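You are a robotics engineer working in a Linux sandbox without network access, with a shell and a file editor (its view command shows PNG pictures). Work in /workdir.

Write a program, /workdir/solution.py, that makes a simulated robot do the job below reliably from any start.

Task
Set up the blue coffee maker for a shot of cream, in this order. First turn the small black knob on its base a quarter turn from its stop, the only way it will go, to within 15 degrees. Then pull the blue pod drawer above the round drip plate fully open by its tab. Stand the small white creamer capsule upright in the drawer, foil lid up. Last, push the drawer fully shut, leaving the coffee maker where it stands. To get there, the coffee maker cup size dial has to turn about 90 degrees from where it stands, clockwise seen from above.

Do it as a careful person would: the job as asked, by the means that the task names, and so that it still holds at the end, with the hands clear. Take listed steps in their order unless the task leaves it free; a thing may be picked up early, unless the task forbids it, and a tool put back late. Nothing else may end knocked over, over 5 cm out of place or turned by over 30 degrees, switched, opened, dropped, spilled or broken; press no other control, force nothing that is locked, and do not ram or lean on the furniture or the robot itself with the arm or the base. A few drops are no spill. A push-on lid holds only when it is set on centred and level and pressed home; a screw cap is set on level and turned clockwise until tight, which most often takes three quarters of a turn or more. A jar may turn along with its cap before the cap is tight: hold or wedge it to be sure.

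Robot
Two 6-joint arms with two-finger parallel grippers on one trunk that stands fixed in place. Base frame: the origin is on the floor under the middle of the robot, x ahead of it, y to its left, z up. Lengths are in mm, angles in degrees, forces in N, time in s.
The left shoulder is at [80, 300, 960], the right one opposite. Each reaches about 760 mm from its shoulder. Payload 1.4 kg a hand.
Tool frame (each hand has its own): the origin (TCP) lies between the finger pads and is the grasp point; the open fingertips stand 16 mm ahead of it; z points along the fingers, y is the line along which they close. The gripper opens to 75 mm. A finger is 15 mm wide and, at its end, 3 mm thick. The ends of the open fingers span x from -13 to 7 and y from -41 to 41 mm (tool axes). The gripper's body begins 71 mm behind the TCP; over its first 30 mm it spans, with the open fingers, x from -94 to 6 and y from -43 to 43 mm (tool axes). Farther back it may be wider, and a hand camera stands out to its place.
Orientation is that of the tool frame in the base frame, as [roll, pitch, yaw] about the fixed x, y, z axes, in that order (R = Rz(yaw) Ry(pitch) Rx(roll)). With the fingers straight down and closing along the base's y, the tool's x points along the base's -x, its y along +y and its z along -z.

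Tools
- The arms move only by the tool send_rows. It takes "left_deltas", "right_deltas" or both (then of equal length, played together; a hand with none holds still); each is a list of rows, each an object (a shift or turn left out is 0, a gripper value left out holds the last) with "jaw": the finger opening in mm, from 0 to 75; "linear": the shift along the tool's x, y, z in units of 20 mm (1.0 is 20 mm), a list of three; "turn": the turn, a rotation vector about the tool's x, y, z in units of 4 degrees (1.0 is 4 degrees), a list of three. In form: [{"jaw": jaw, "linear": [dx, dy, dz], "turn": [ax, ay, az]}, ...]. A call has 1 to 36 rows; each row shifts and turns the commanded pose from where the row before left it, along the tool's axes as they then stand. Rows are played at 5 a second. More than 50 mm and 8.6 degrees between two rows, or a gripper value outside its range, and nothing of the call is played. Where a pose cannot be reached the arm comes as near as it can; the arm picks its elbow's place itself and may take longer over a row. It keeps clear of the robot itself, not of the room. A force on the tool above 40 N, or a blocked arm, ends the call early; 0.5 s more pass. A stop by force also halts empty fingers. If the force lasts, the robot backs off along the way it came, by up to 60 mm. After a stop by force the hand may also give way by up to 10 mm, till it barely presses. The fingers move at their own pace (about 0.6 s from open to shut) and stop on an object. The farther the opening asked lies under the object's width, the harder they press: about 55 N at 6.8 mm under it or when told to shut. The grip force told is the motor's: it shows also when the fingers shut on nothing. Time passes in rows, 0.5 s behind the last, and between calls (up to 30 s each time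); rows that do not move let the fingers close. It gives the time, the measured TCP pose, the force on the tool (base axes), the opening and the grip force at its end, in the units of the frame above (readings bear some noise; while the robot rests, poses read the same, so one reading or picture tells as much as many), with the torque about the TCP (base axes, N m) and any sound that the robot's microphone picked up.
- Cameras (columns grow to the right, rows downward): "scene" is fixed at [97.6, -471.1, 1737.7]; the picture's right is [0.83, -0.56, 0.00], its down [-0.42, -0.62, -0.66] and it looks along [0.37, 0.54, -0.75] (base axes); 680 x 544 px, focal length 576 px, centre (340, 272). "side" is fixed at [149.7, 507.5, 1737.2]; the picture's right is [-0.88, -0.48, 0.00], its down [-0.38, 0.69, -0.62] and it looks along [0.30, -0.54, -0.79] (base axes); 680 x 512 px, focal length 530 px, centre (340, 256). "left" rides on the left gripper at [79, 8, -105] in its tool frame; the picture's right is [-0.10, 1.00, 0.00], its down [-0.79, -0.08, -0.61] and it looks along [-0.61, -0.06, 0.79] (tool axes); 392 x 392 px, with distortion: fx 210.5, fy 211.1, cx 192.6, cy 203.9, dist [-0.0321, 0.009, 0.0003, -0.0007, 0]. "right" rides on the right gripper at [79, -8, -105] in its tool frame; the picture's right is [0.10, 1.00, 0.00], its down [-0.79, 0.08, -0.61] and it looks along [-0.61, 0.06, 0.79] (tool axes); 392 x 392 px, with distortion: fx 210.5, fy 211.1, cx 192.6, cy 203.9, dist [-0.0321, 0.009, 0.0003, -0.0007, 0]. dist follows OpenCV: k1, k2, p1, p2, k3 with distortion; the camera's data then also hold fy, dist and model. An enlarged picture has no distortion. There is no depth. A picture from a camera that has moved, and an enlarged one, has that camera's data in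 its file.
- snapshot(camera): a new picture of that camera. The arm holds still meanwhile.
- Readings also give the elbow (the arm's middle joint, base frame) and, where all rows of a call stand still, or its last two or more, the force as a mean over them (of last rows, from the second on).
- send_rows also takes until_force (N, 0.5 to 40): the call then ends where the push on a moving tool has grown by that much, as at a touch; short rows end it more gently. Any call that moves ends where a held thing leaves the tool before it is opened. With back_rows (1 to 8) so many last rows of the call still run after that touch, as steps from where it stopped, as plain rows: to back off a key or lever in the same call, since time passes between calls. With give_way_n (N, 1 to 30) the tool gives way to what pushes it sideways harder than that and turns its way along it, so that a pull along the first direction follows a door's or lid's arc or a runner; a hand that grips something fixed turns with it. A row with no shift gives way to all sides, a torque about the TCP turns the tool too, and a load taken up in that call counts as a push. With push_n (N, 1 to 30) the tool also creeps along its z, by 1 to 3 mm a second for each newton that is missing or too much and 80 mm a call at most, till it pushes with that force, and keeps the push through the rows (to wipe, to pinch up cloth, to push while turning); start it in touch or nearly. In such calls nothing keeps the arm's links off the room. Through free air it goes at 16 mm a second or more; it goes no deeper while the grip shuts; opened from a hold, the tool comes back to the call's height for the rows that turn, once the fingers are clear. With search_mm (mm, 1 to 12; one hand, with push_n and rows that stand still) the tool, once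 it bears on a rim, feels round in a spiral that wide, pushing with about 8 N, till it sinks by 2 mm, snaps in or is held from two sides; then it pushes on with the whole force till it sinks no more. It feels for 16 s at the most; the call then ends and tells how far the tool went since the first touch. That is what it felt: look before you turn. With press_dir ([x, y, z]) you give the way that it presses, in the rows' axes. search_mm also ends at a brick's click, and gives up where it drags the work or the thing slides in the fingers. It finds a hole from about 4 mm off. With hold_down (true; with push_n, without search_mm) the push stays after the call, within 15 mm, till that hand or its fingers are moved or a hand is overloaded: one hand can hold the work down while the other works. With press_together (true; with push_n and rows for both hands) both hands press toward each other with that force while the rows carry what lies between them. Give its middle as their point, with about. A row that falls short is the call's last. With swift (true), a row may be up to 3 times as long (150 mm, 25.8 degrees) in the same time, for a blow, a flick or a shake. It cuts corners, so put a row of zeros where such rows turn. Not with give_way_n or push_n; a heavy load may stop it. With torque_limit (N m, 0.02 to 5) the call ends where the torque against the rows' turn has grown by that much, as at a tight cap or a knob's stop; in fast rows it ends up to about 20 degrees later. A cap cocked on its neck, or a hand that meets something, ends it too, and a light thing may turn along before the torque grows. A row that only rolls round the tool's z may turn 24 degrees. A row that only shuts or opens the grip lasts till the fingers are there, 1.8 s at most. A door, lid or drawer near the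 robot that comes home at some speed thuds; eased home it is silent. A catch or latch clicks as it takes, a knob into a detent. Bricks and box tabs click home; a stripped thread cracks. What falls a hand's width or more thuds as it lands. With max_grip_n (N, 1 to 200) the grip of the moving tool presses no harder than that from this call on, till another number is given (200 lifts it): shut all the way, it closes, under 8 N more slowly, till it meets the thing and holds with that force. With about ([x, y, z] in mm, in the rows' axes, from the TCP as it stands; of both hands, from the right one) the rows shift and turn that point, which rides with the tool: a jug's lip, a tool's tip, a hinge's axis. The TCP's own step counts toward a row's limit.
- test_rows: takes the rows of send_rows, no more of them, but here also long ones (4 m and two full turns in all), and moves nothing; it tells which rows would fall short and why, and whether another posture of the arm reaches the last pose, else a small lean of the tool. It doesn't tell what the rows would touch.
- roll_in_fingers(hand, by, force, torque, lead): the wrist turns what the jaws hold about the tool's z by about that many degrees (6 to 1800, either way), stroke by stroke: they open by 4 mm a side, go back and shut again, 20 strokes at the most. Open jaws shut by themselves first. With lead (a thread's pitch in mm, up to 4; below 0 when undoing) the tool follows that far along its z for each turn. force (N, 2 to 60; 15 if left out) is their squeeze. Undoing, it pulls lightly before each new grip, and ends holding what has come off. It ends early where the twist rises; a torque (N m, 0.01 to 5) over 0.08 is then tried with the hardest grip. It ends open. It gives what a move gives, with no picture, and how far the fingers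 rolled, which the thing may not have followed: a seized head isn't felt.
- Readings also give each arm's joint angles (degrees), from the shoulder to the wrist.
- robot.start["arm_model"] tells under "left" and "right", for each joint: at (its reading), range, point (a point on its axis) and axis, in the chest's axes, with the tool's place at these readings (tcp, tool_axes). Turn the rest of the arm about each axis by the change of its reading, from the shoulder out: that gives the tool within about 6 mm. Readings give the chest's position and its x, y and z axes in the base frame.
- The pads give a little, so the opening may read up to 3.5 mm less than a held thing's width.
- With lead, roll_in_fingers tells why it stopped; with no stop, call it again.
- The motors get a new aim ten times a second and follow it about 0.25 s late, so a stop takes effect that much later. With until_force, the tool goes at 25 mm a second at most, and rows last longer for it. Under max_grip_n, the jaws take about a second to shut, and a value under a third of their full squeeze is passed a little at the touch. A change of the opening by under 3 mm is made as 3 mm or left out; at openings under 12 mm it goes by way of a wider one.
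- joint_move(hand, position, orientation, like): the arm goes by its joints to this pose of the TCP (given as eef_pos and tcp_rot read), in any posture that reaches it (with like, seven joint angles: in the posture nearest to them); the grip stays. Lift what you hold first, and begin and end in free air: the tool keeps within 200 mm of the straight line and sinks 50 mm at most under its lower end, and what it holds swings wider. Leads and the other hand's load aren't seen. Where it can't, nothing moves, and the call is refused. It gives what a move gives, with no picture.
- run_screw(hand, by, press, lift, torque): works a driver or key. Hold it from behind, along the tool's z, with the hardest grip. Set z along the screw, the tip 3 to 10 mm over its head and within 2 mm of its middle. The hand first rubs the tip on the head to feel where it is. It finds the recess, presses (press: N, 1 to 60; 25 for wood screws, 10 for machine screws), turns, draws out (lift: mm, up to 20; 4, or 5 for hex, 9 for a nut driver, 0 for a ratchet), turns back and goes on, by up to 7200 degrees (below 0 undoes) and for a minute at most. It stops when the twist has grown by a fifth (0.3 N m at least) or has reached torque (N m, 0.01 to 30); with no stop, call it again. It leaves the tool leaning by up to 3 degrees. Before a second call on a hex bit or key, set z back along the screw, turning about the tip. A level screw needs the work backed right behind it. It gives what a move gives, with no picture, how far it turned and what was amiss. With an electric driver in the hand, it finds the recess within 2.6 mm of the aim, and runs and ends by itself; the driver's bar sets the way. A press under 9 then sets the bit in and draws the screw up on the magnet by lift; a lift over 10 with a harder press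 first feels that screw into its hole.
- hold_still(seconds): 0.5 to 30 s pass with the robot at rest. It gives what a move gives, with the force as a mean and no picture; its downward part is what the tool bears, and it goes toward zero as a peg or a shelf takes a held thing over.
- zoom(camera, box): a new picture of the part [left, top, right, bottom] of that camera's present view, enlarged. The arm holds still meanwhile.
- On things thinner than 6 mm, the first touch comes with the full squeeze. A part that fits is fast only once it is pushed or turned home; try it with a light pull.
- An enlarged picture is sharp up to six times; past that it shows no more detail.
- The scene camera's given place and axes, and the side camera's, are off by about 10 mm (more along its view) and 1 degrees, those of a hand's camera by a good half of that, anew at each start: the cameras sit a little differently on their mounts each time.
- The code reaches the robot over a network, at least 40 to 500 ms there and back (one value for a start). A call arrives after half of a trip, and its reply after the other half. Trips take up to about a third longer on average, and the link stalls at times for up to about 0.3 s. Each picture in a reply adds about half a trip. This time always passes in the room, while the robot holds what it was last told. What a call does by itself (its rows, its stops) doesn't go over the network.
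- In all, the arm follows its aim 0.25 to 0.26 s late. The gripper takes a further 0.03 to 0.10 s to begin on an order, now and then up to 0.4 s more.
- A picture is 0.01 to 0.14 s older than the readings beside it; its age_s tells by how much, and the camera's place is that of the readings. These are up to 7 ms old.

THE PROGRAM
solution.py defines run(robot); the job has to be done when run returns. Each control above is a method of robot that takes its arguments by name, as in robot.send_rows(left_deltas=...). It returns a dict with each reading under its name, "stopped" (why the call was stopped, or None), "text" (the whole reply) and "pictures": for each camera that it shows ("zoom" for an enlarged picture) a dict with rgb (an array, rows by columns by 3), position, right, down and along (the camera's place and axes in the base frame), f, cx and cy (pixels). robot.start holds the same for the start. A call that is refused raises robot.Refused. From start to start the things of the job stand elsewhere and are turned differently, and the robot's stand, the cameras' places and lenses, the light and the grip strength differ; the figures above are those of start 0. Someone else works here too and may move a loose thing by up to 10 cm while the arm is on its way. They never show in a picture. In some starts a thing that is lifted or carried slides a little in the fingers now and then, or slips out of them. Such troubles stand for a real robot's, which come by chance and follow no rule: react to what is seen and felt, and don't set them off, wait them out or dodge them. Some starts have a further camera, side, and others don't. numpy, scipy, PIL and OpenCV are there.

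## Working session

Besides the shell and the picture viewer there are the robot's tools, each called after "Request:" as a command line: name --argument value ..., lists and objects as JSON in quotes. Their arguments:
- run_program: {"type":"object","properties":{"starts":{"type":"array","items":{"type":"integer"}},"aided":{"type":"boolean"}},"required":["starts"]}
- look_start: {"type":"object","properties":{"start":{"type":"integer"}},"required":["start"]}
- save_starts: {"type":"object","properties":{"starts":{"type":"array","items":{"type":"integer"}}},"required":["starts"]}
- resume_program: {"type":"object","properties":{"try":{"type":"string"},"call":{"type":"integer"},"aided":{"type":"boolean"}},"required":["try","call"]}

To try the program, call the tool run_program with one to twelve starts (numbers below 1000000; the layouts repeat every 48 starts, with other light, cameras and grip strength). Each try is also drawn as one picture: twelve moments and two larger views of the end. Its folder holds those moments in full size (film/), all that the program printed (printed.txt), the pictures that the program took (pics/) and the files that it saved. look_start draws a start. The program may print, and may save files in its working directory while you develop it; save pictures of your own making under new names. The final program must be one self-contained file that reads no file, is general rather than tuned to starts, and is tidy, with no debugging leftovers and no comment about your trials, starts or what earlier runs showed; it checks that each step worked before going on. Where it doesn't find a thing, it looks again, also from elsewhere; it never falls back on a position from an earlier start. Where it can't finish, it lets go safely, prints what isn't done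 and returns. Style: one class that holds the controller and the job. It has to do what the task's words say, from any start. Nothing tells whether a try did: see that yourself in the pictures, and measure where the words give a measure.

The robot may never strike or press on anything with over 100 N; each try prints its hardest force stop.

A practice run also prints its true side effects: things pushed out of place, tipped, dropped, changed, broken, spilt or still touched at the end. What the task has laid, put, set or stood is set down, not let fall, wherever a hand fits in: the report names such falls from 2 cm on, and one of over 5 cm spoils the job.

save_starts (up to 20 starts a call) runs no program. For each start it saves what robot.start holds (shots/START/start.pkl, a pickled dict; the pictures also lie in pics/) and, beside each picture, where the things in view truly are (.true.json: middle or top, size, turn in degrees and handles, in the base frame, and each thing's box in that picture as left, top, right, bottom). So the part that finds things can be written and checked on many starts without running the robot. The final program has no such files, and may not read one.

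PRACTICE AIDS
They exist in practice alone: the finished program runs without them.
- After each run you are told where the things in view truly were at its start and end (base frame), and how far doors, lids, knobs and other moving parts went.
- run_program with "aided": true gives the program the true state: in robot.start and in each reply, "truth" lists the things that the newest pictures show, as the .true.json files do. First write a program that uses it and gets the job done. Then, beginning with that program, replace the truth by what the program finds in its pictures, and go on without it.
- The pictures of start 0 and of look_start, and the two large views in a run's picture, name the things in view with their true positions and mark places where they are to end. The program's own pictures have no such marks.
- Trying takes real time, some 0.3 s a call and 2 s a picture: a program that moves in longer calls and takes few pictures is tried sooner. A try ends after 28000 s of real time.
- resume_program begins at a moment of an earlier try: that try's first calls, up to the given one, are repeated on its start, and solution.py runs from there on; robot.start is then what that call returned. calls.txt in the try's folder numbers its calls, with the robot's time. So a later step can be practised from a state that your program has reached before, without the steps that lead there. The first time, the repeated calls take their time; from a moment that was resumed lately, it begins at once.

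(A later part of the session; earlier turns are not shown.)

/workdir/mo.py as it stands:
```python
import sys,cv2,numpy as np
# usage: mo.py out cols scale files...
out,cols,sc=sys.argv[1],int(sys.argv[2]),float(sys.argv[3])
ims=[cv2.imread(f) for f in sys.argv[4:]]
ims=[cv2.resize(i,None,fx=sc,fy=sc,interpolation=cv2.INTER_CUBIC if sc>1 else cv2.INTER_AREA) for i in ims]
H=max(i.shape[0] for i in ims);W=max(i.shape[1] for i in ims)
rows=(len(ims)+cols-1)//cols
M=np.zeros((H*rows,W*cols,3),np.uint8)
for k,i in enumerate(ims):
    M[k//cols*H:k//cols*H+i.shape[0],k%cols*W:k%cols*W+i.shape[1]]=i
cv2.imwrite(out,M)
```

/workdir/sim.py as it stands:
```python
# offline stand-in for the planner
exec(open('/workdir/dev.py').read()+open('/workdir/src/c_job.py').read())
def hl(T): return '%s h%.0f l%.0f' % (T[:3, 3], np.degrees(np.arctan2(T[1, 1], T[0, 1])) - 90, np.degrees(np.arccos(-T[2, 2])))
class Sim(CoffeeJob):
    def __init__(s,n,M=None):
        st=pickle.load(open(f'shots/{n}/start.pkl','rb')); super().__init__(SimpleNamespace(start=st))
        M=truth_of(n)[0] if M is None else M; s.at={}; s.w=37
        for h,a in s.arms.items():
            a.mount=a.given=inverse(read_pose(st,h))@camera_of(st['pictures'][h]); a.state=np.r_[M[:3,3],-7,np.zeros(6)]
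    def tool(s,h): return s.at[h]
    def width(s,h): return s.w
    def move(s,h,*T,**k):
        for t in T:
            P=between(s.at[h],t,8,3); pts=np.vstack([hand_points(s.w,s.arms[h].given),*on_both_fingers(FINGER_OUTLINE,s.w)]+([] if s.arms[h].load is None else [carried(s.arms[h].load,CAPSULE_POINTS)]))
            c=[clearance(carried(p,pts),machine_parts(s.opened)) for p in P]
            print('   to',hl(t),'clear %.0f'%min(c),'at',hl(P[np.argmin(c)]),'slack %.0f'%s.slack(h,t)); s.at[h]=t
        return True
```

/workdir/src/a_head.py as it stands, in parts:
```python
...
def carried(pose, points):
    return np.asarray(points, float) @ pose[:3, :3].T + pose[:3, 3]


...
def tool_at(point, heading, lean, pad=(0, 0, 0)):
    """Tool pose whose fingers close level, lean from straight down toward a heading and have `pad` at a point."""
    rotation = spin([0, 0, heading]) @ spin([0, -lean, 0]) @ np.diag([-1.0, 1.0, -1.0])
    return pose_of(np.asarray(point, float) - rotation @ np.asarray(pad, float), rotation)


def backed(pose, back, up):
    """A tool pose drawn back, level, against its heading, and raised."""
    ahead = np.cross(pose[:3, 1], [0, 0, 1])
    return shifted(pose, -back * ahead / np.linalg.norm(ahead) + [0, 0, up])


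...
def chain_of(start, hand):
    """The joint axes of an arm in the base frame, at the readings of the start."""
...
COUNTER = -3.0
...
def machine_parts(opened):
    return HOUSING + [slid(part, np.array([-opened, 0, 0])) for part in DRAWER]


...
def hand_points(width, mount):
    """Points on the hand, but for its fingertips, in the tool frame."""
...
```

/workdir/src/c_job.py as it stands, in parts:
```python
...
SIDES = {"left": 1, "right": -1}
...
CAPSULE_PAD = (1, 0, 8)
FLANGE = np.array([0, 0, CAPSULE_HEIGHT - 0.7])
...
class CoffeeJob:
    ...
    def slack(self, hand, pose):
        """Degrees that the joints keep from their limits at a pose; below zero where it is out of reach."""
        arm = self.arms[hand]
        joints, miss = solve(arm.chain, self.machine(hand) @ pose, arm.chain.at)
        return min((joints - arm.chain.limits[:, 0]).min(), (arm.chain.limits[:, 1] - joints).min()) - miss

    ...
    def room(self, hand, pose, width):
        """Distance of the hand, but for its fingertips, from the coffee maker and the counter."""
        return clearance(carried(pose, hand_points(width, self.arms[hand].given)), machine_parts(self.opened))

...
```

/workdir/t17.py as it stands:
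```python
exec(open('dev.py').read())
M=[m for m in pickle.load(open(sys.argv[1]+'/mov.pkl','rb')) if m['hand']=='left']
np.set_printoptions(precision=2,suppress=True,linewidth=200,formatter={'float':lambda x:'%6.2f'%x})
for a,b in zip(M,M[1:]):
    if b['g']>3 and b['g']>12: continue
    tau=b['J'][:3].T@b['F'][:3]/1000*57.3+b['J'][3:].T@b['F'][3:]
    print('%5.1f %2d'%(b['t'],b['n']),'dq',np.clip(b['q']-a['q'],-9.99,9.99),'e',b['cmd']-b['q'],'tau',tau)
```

View /tmp/m.png

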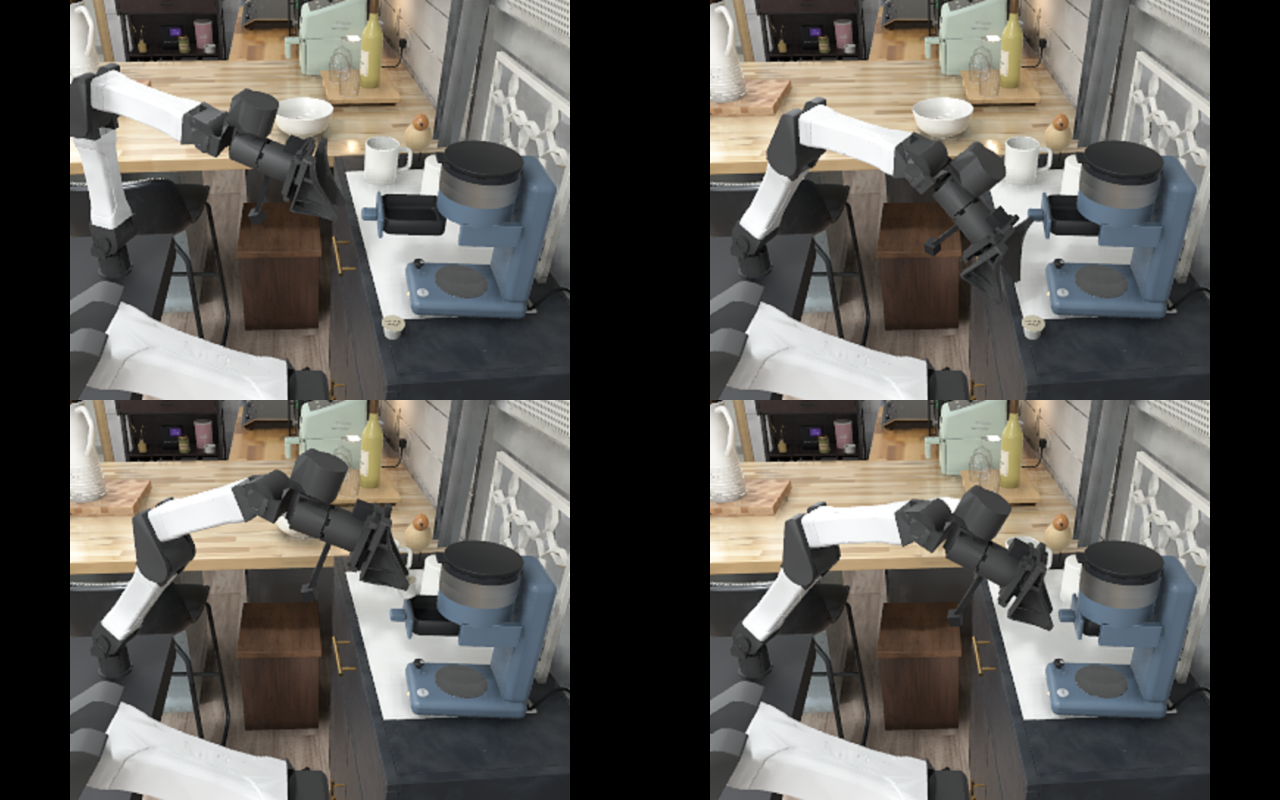

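```bash
cd /workdir; cat > t18.py <<'E'
exec(open('sim.py').read())
s=Sim(26); s.opened=95
for p in [(-184.4,-62.1,67.2),(-157.5,-88.6,40.6),(-140.8,-94,58.7)]:
    print(p, s.room('left',tool_at(p,-30,50),62))
E
python3 t18.py; python3 t17.py runs/009_start26 | cut -c1-175 | head -60
```

```text
(-184.4, -62.1, 67.2) -15.088306262589697
(-157.5, -88.6, 40.6) 0.4284377566494726
(-140.8, -94, 58.7) -0.6914364225721101
 15.2 11 dq [  9.99   9.99  -9.99  -9.28  -9.99  -5.24] e [  0.10   1.23  -2.04   1.37  -0.34  -0.53] tau [ -0.17   1.17   2.52   1.74  -0.01   0.11]
 20.6  6 dq [  9.99   7.82  -6.13  -0.04   9.99   9.99] e [ -0.11   0.72  -1.09   0.93  -0.10   0.32] tau [ -0.68   0.94   1.89   1.32   0.23  -0.08]
 25.3  7 dq [ -6.92   8.62   8.34  -9.99  -9.99  -5.14] e [ -0.16   0.69   0.21  -0.40  -0.24  -0.26] tau [ -0.20  -0.76  -0.28  -0.01   0.08   0.03]
 27.8  2 dq [ -0.15   0.27   0.98  -1.16  -0.34  -0.55] e [ -0.35   0.67   0.14  -0.34  -0.33  -0.38] tau [ -0.01  -1.84  -1.83  -0.86  -0.04   0.03]
 29.8  5 dq [  0.28   8.24  -7.96  -0.29   1.89   0.49] e [  0.11   0.86  -0.74   0.25   0.36   0.27] tau [ -0.46   0.28   1.94   1.37   0.13  -0.06]
 32.6  4 dq [  0.67   3.19  -4.10   0.62   1.19   0.90] e [  0.21   0.72  -0.65   0.47   0.10   0.14] tau [ -0.22  -0.04  -0.11  -0.05   0.10   0.01]
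 33.9  1 dq [  0.03   0.09  -0.12   0.03  -0.35  -0.06] e [  0.28   0.46  -0.36   0.60   0.20   0.08] tau [  0.07  -0.71  -0.44  -0.18  -0.04  -0.04]
 35.1  1 dq [  0.18  -0.04   0.02   0.52   0.38  -0.01] e [  0.18   0.23  -0.09   0.21  -0.07   0.02] tau [ -0.05  -0.16  -0.89  -0.60  -0.02   0.01]
 36.5  1 dq [ -0.01   0.01   0.08  -0.29  -0.21  -0.01] e [  0.09  -0.01   0.10   0.12  -0.13  -0.03] tau [ -0.56  -0.28  -0.66  -0.43   0.16  -0.00]
 44.9  4 dq [ -0.06   0.07  -0.07   0.08  -0.78  -0.00] e [ -0.10   0.71  -1.35   1.13  -0.66  -0.12] tau [  0.56   0.82   1.33   0.93  -0.23   0.13]
 47.5  7 dq [  6.62  -7.46   9.99  -9.99   9.99   9.99] e [  0.08  -0.69   0.91  -0.23   0.07   0.36] tau [  0.01   0.25   0.15   0.05  -0.03  -0.03]
 49.0  2 dq [  0.48  -0.90   1.94  -1.76   2.40   1.42] e [  0.34  -0.66   0.46   0.48   0.64   0.31] tau [ -0.36  -0.29  -1.32  -0.93   0.07  -0.09]
 51.4  1 dq [  0.50  -0.14   0.01   0.32   0.76   0.19] e [  0.26  -0.76   0.18   0.75   0.51   0.10] tau [ -0.34   1.09   0.10  -0.22   0.08  -0.05]
 52.6  1 dq [ -0.03  -0.00  -0.02   0.02  -0.02  -0.05] e [  0.21  -0.87  -0.04   0.99   0.41  -0.07] tau [ -0.06   1.06   0.15  -0.19   0.01  -0.04]
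 53.9  1 dq [  0.05  -0.02  -0.04   0.16   0.20  -0.25] e [  0.11  -0.96  -0.24   1.07   0.10   0.01] tau [ -0.49   2.06   1.75   0.79   0.10  -0.03]
 55.3  1 dq [  0.04  -0.11  -0.32   0.73   0.00   0.21] e [ -0.03  -0.94  -0.11   0.42  -0.21  -0.12] tau [ -0.61   0.07  -2.38  -1.82   0.12  -0.11]
 63.5  4 dq [ -0.00   0.19  -1.24   0.91  -1.19   0.05] e [ -0.20   0.12  -1.04   0.40  -0.81  -0.34] tau [  1.19   0.85   1.29   0.90  -0.35   0.16]
 66.0  7 dq [  6.43  -7.40   9.99  -9.99   9.99   9.99] e [  0.22  -0.96   0.45  -0.37   0.39   0.11] tau [ -0.47  -0.95  -2.13  -1.37   0.11  -0.12]
 67.5  2 dq [  0.98  -0.64   0.99  -0.48   3.27   1.06] e [  0.17  -0.94   0.21  -0.23   0.49   0.41] tau [ -0.99   0.05  -2.23  -1.69   0.19  -0.10]
 69.8  1 dq [  0.14  -0.05   0.12  -0.07   0.49   0.24] e [  0.04  -1.08  -0.03  -0.04   0.05   0.44] tau [ -0.22   1.27   0.64   0.17   0.03  -0.01]
 71.1  1 dq [ -0.10  -0.30   0.05  -0.04  -0.27   0.38] e [  0.00  -0.93  -0.30   0.19  -0.12   0.10] tau [ -0.09   0.34  -0.67  -0.59   0.01   0.02]
 79.4  4 dq [ -0.00   0.15  -1.15   0.44  -1.23  -0.03] e [ -0.20  -0.13  -0.35  -0.22  -0.75  -0.12] tau [  0.40   0.45   1.03   0.81  -0.22   0.12]
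 82.1  7 dq [  6.55  -7.64   9.99  -9.99   9.99   9.99] e [  0.20  -0.88   0.21  -0.06   0.15   0.35] tau [  0.06   1.53   0.40  -0.10   0.02  -0.10]
 84.3  6 dq [  0.15  -9.99   9.99   0.14   0.51   0.22] e [  0.04  -0.93   0.48  -0.50   0.13   0.41] tau [  0.02   0.46  -1.00  -0.80   0.01  -0.04]
 87.7  7 dq [  7.79  -9.99   0.47   9.99   9.99   7.14] e [  0.29  -0.76  -0.57   0.33   0.47   0.47] tau [  0.15   1.03  -0.21  -0.58  -0.15   0.00]
 92.0  6 dq [ -2.54   9.99  -9.99  -8.15  -6.83  -3.74] e [ -0.30   0.59  -0.56   0.30  -0.39  -0.49] tau [  0.07   1.44   2.95   2.04   0.06   0.01]
 94.5  3 dq [ -0.88   1.33  -0.25   0.22  -0.93  -1.14] e [ -0.22   0.76  -0.44   0.26  -0.17  -0.23] tau [  0.28   0.06   0.47   0.38  -0.05   0.02]
 96.5  5 dq [ -0.03   9.99  -9.99   4.92  -0.03  -0.03] e [ -0.14   0.77  -0.96   0.94   0.05   0.08] tau [  0.19   1.12   2.28   1.80   0.04   0.04]
 99.3  3 dq [ -0.05   3.35  -6.44   4.19  -0.01   0.32] e [ -0.15   1.46  -1.65   0.02   0.13  -0.04] tau [ -0.13   0.58   2.26   2.20   0.11  -0.05]
100.6  1 dq [  0.13   1.00  -1.73   1.33  -0.21   0.18] e [ -0.29   1.09  -0.50  -2.27   0.42  -0.34] tau [  0.87  -1.29  -0.98  -0.45  -0.16   0.02]
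102.0  2 dq [ -0.01   0.08   0.88  -0.37  -0.42   0.00] e [ -0.41   0.64  -0.20  -4.22   1.12  -0.65] tau [  1.04  -0.99   0.37   0.93  -0.17   0.09]
103.5  2 dq [  0.10  -0.27   1.43  -1.56   0.40   0.00] e [ -0.62   0.35  -1.11  -4.74   1.42  -0.99] tau [  1.32  -2.46  -2.77  -1.83  -0.32   0.20]
116.8  4 dq [ -0.16  -0.07  -0.07   0.36  -0.06  -0.80] e [ -0.13  -1.64   0.66  -0.18   0.36  -0.60] tau [  0.59   0.47  -1.04  -0.88  -0.29   0.12]
119.0  6 dq [  0.47  -9.99   9.99  -0.31   0.68   0.03] e [  0.20  -0.63   0.78  -1.02   0.46  -0.40] tau [ -0.03  -0.35  -1.39  -0.85  -0.06   0.04]
124.0 12 dq [ -9.99  -9.99   9.99   9.99  -9.99  -6.03] e [ -0.85  -0.26   0.44   0.33  -0.65  -0.83] tau [  0.33  -0.39  -1.22  -0.85  -0.16   0.09]
133.8 16 dq [  9.99   9.99  -9.99  -3.09   0.64  -0.94] e [  0.49   0.51  -0.41  -0.06   0.31   0.39] tau [ -0.48   1.32   3.36   2.73   0.11   0.00]
138.5  9 dq [  1.98   9.53  -9.22  -0.82   0.83   1.56] e [  0.06   1.09  -1.18  -0.09   0.15   0.05] tau [ -0.15   1.34   2.97   2.46   0.00  -0.01]
141.2  4 dq [ -0.06   6.06  -8.06   1.20  -0.07  -0.04] e [ -0.01   0.61  -0.15  -0.09   0.30  -0.04] tau [ -0.35   0.53   2.40   2.42   0.08  -0.01]
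143.7  2 dq [ -0.03   0.19   2.37  -1.05   0.04  -0.07] e [ -0.04  -0.47  -0.13   0.03   0.42  -0.05] tau [  0.02  -1.23  -2.89  -2.53   0.02   0.01]
145.2  2 dq [ -0.07  -0.68   0.16   0.10   0.28   0.11] e [  0.01  -0.88  -0.28   0.06   0.26  -0.18] tau [  0.24  -0.43  -1.67  -1.59  -0.08   0.01]
146.5  1 dq [  0.08  -0.30  -0.16   0.26   0.07   0.00] e [ -0.02  -0.98  -0.27  -0.17   0.02  -0.31] tau [  0.08   0.83   0.56   0.20  -0.05   0.01]
147.8  1 dq [ -0.05  -0.10   0.20  -0.19  -0.25  -0.33] e [ -0.01  -0.98  -0.46  -0.19   0.03  -0.11] tau [  0.27   1.18   1.13   0.66  -0.06   0.06]
151.4  4 dq [ -0.03  -0.49   0.31  -0.53  -0.05  -0.02] e [  0.03  -0.50  -0.77   0.33   0.08  -0.09] tau [  0.33   0.21  -0.52  -0.66  -0.07   0.00]
153.4  4 dq [  0.05  -0.07  -5.74   4.50   0.10   0.02] e [ -0.02   0.73  -1.24   0.88  -0.02  -0.11] tau [  0.06   0.86   1.78   1.61  -0.02   0.03]
161.1 19 dq [ -3.77  -9.99  -9.99   2.70   9.99   9.86] e [ -0.28   0.18   0.27  -0.05  -0.18  -0.51] tau [  0.32   1.41   2.66   2.64   0.20  -0.03]
165.3  7 dq [ -0.89   3.33  -1.88   0.50  -0.71   0.05] e [ -0.37   1.25   0.02   1.28  -0.63  -0.23] tau [  0.35  -2.07  -1.80  -1.12  -0.09   0.03]
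168.1  3 dq [ -0.27   0.72  -0.82  -0.20  -0.74  -0.11] e [ -0.18   1.55   0.70   2.74  -0.35   0.17] tau [  0.05  -1.65  -1.03  -0.36   0.08  -0.06]
169.8  3 dq [  0.02  -0.35   1.26  -1.22   0.29   0.32] e [ -0.02   2.13   0.24   5.38  -0.40   0.27] tau [  0.02  -2.95  -1.73  -0.50   0.17  -0.10]
172.3  7 dq [  0.16  -4.18   9.21  -6.68  -0.06   0.09] e [ -0.01   2.85   1.14   8.17  -0.38   0.28] tau [  0.22  -4.94  -4.24  -2.43  -0.01  -0.04]
174.4  5 dq [  0.25   2.67   2.90   9.99  -0.31   0.48] e [ -0.24   0.82  -0.50   0.32  -0.05  -0.22] tau [ -0.86   1.96   3.44   2.99   0.34  -0.20]
177.7 11 dq [ -0.19   0.25  -3.44  -2.08   0.09  -0.19] e [ -0.29  -0.73  -0.19  -4.69   0.17  -0.48] tau [  0.66  -1.89  -2.56  -2.04  -0.24   0.07]
179.8  4 dq [  0.01   0.04  -0.27  -2.79   0.01  -0.10] e [ -0.30  -0.77   0.07  -1.89   0.16  -0.38] tau [  0.23   1.15   1.23   0.89  -0.08  -0.03]
182.3  7 dq [  0.55  -7.05   2.73  -1.30   1.48  -0.59] e [  0.25  -0.65   0.01  -0.34   0.08  -0.39] tau [  0.23  -0.83  -2.66  -2.64  -0.34   0.19]
188.0 15 dq [ -9.99  -9.99   9.99   0.82  -9.99  -9.99] e [ -0.56  -0.31   0.44   0.32  -0.58  -0.65] tau [  0.41  -0.15  -0.76  -0.59  -0.21   0.07]
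```

```bash
cd /workdir; cat > t19.py <<'E'
exec(open('dev.py').read())
M=[m for m in pickle.load(open(sys.argv[1]+'/mov.pkl','rb'))]
st=pickle.load(open('shots/26/start.pkl','rb')); c=chain_of(st,'left'); print(np.array(st['arm_model']['left']['range']).T); print(c.points,c.axes,c.tool)
for b in M:
    if 90<b['t']<120 or 160<b['t']<175: print('%5.1f %2d'%(b['t'],b['n']),b['q'],b['cmd'],b['F'])
E
python3 t19.py runs/009_start26; sed -n 95,112p runs/009_start26/calls.txt | cut -c1-200;  python3 mo.py /tmp/m.png 2 1 runs/009_start26/film/06_*.png runs/009_start26/fit011.jpg
```

```text
[[-148.  -88.    0.    2.  -88.    2. -118.]
 [ 173.  118.    0.  175.   88.  178.  118.]]
[[  60.   300.1  919.1]
 [  80.   300.1  960. ]
 [ 198.7  300.  1195.8]
 [ 440.9  299.8 1125.3]
 [ 481.   299.8 1051.7]
 [ 441.8  299.5 1016.1]] [[ 0.  0. -1.]
 [ 0.  1.  0.]
 [ 0.  1.  0.]
 [ 0.  1.  0.]
 [ 1. -0.  0.]
 [-0.  0.  1.]] [[ -1.    0.    0.  398.9]
 [  0.    1.   -0.  298.6]
 [ -0.   -0.   -1.  884.7]
 [  0.    0.    0.    1. ]]
 92.0  6 [23.6 22.6 68.2 14.9 94.3  2. ] [23.3 23.1 67.6 15.2 93.9  1.5] [-8.   3.1 -5.7 -0.1 -0.1  0.1]
 94.5  3 [22.7 23.9 67.9 15.1 93.4  0.9] [22.5 24.6 67.5 15.4 93.2  0.7] [-2.1  0.3 -0.8  0.  -0.   0. ]
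 96.5  5 [22.7 34.1 52.9 20.1 93.3  0.9] [22.5 34.9 51.9 21.  93.4  0.9] [-7.9  2.7 -4.5 -0.1 -0.1  0.1]
 99.3  3 [22.6 37.5 46.4 24.2 93.3  1.2] [22.5 38.9 44.8 24.3 93.5  1.1] [-10.5   4.4  -4.4   0.   -0.1   0. ]
100.6  1 [22.8 38.5 44.7 25.6 93.1  1.4] [22.5 39.5 44.2 23.3 93.6  1. ] [-0.2 -1.5  2.4  0.1  0.1  0.1]
102.0  2 [22.7 38.5 45.6 25.2 92.7  1.4] [22.3 39.2 45.4 21.  93.8  0.7] [-6.8  0.8  0.   0.1  0.1  0.1]
103.5  2 [22.8 38.3 47.  23.7 93.1  1.4] [22.2 38.6 45.9 18.9 94.5  0.4] [ 4.9 -4.4  6.   0.   0.2  0.1]
106.3  4 [22.8 38.3 46.7 23.8 94.   1.2] [22.2 38.6 45.9 18.9 94.5  0.4] [-10.1   2.3  -0.4   0.    0.1   0.2]
111.5 20 [26.  14.  85.7  5.5 97.6  2.8] [25.7 12.7 86.3  4.4 97.9  1.4] [ 7.2 -4.6  3.1  0.   0.3  0.2]
113.5  4 [26.6 11.  89.8  4.  98.2  3. ] [26.4  9.5 90.4  3.6 98.5  1.5] [ 7.2 -4.9  1.6  0.   0.3  0.3]
114.7  1 [26.8 10.8 90.4  3.3 98.3  3. ] [26.5  9.1 91.   3.5 98.6  1.6] [11.3 -6.6  3.3  0.   0.3  0.4]
116.8  4 [26.6 10.7 90.3  3.7 98.2  2.2] [26.5  9.1 91.   3.5 98.6  1.6] [ 5.  -3.4  0.9 -0.1 -0.  -0. ]
119.0  6 [ 27.1  -1.2 102.3   3.3  98.9   2.2] [ 27.3  -1.8 103.    2.3  99.4   1.8] [ 3.6 -1.5  2.3 -0.   0.1 -0. ]
161.1 19 [ 27.8  34.5  35.3  37.  107.3   6.3] [ 27.6  34.6  35.6  36.9 107.1   5.8] [-10.2   3.7  -7.3  -0.1  -0.1   0.1]
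165.3  7 [ 26.9  37.8  33.4  37.5 106.5   6.4] [ 26.6  39.   33.4  38.7 105.9   6.1] [ 1.8 -1.4  4.6  0.   0.1  0. ]
168.1  3 [ 26.7  38.5  32.6  37.3 105.8   6.3] [ 26.5  40.1  33.3  40.  105.5   6.4] [-1.   0.3  2.5  0.1  0.   0. ]
169.8  3 [ 26.7  38.2  33.9  36.  106.1   6.6] [ 26.7  40.3  34.1  41.4 105.7   6.8] [-2.6  1.   4.   0.1 -0.   0. ]
172.3  7 [ 26.9  34.   43.1  29.4 106.    6.7] [ 26.8  36.8  44.2  37.5 105.7   6.9] [ 2.9 -1.6  9.7  0.1 -0.1 -0. ]
174.4  5 [ 27.1  36.7  46.   39.7 105.7   7.1] [ 26.9  37.5  45.5  40.  105.7   6.9] [-10.2   6.1  -6.5  -0.   -0.1  -0.1]
95 192.8 s zoom
96 193.6 s zoom
97 194.4 s snapshot
98 195.4 s zoom
99 196.4 s zoom
100 197.3 s zoom
101 198.2 s zoom
102 199.1 s snapshot
103 200.1 s zoom
104 201.1 s zoom
105 202.0 s zoom
106 202.8 s zoom
```

View /tmp/m.png

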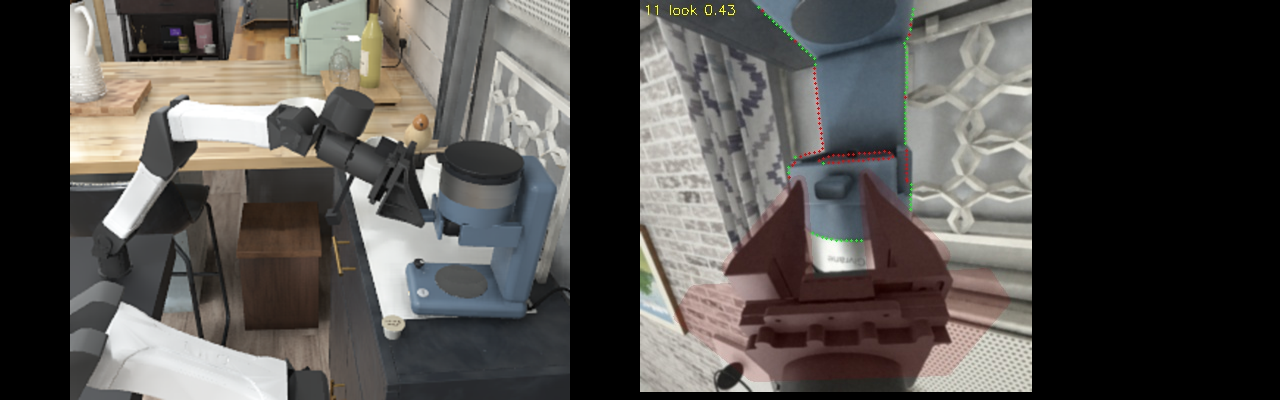

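```bash
cd /workdir; cat > t20.py <<'E'
exec(open('sim.py').read())
s=Sim(26); s.opened=95
def setM(x,y):
    for a in s.arms.values(): a.state=np.r_[x,y,953,-7,np.zeros(6)]
PTS={h:hand_points(58,s.arms[h].given) for h in SIDES}
def rooms(h,g):
    P=machine_parts(s.opened); r=[];c=[]
    for b,u in ((0,0),(0,20),(0,60),(25,14),(55,25),(90,35)):
        p=carried(backed(g,b,u),PTS[h]); c.append(p[:,2].min()-COUNTER)
        r.append(min((p@q.planes[:,:3].T+q.planes[:,3]).max(1).min() for q in P))
    return min(r),min(c)
for (x,y) in [(641,4),(691,-46),(691,4),(741,54),(741,4),(741,-46)]:
    setM(x,y); print('layout',x,y)
    for foot in [(-140,-105),(-140,-120),(-140,-135),(-120,-120),(-100,-120)]:
        best=[]
        for lean in (45,50,55,57):
            for hd in (10,0,-10,-20,-30,-40):
                g=tool_at(np.r_[foot,COUNTER]+FLANGE,hd,lean,CAPSULE_PAD); r,c=rooms('left',g); sl=s.slack('left',g)
                best.append((min(sl,1.3*r,2.5*c),lean,hd,sl,r,c))
        b=max(best); print('   ',foot,'merit %.0f lean %d hd %d slack %.0f room %.0f counter %.0f'%b)
E
time python3 t20.py; cat t13.py | head -30
```

```text
layout 641 4
    (-140, -105) merit 6 lean 55 hd 10 slack 34 room 5 counter 9
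    (-140, -120) merit 22 lean 55 hd 10 slack 27 room 18 counter 9
    (-140, -135) merit 33 lean 50 hd -10 slack 33 room 26 counter 22
    (-120, -120) merit 22 lean 55 hd 0 slack 33 room 17 counter 9
    (-100, -120) merit 21 lean 55 hd 0 slack 25 room 16 counter 9
layout 691 -46
    (-140, -105) merit 2 lean 55 hd -10 slack 14 room 2 counter 9
    (-140, -120) merit 11 lean 55 hd -20 slack 16 room 8 counter 9
    (-140, -135) merit 13 lean 55 hd -30 slack 13 room 10 counter 9
    (-120, -120) merit 0 lean 57 hd -20 slack 9 room 0 counter 3
    (-100, -120) merit -29 lean 55 hd -30 slack -29 room -11 counter 9
layout 691 4
    (-140, -105) merit 6 lean 55 hd 10 slack 13 room 5 counter 9
    (-140, -120) merit 21 lean 55 hd 0 slack 23 room 16 counter 9
    (-140, -135) merit 22 lean 55 hd -10 slack 27 room 26 counter 9
    (-120, -120) merit 10 lean 55 hd -10 slack 24 room 8 counter 9
    (-100, -120) merit 10 lean 55 hd -10 slack 10 room 9 counter 9
layout 741 54
    (-140, -105) merit 6 lean 55 hd 10 slack 16 room 5 counter 9
    (-140, -120) merit 21 lean 55 hd 0 slack 24 room 16 counter 9
    (-140, -135) merit 22 lean 55 hd -10 slack 27 room 26 counter 9
    (-120, -120) merit 10 lean 55 hd -10 slack 20 room 8 counter 9
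    (-100, -120) merit 8 lean 57 hd -10 slack 12 room 8 counter 3
layout 741 4
    (-140, -105) merit 2 lean 55 hd -10 slack 14 room 2 counter 9
    (-140, -120) merit 11 lean 55 hd -20 slack 14 room 8 counter 9
    (-140, -135) merit 9 lean 55 hd -30 slack 9 room 10 counter 9
    (-120, -120) merit 0 lean 57 hd -20 slack 4 room 0 counter 3
    (-100, -120) merit -26 lean 57 hd -30 slack -26 room -8 counter 3
layout 741 -46
    (-140, -105) merit -4 lean 57 hd -30 slack -3 room -3 counter 3
    (-140, -120) merit -32 lean 57 hd -20 slack -32 room 9 counter 3
    (-140, -135) merit -59 lean 57 hd -30 slack -59 room 8 counter 3
    (-120, -120) merit -109 lean 57 hd -30 slack -109 room -3 counter 3
    (-100, -120) merit -273 lean 57 hd -30 slack -273 room -8 counter 3
exec(open('t11.py').read().split("if __name__")[0])
h='right'
nom=mount[h].copy(); nom[:3,3]=[79.2,-7.8,-105.1]
for pad in((0,0,6),(2,0,10),(3,0,11)):
    print(pad,[ (l,round(carried(tool_at([0,0,20.3],20,l,pad),hand_points(60,nom))[:,2].min()+3,1)) for l in (50,53,55,57,59,61)])
for s in (5,33,32,34,27,11,15,25,30,2,16):
    M,T=truth_of(s); cup=carried(inverse(M),T['plain creamer cup']['centre']); out=''
    for pad in((0,0,6),(2,0,10)):
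      for l in (55,57,59):
        def reach(a):
            for d in range(-30,40,2):
                p=tool_at([cup[0],cup[1],20.3]+d*level(a),a,l,pad)
                if slack(h,M,p)<0: return d-2
            return 40
        best=max((reach(a),a) for a in (20,25,30,35,40))
        out+='  l%d %3d@%d'%(l,*best)
      out+=' |'
    print('%2d'%s,cup[:2].round(),out)
real	0m32.145s
user	0m22.159s
sys	0m10.174s
```

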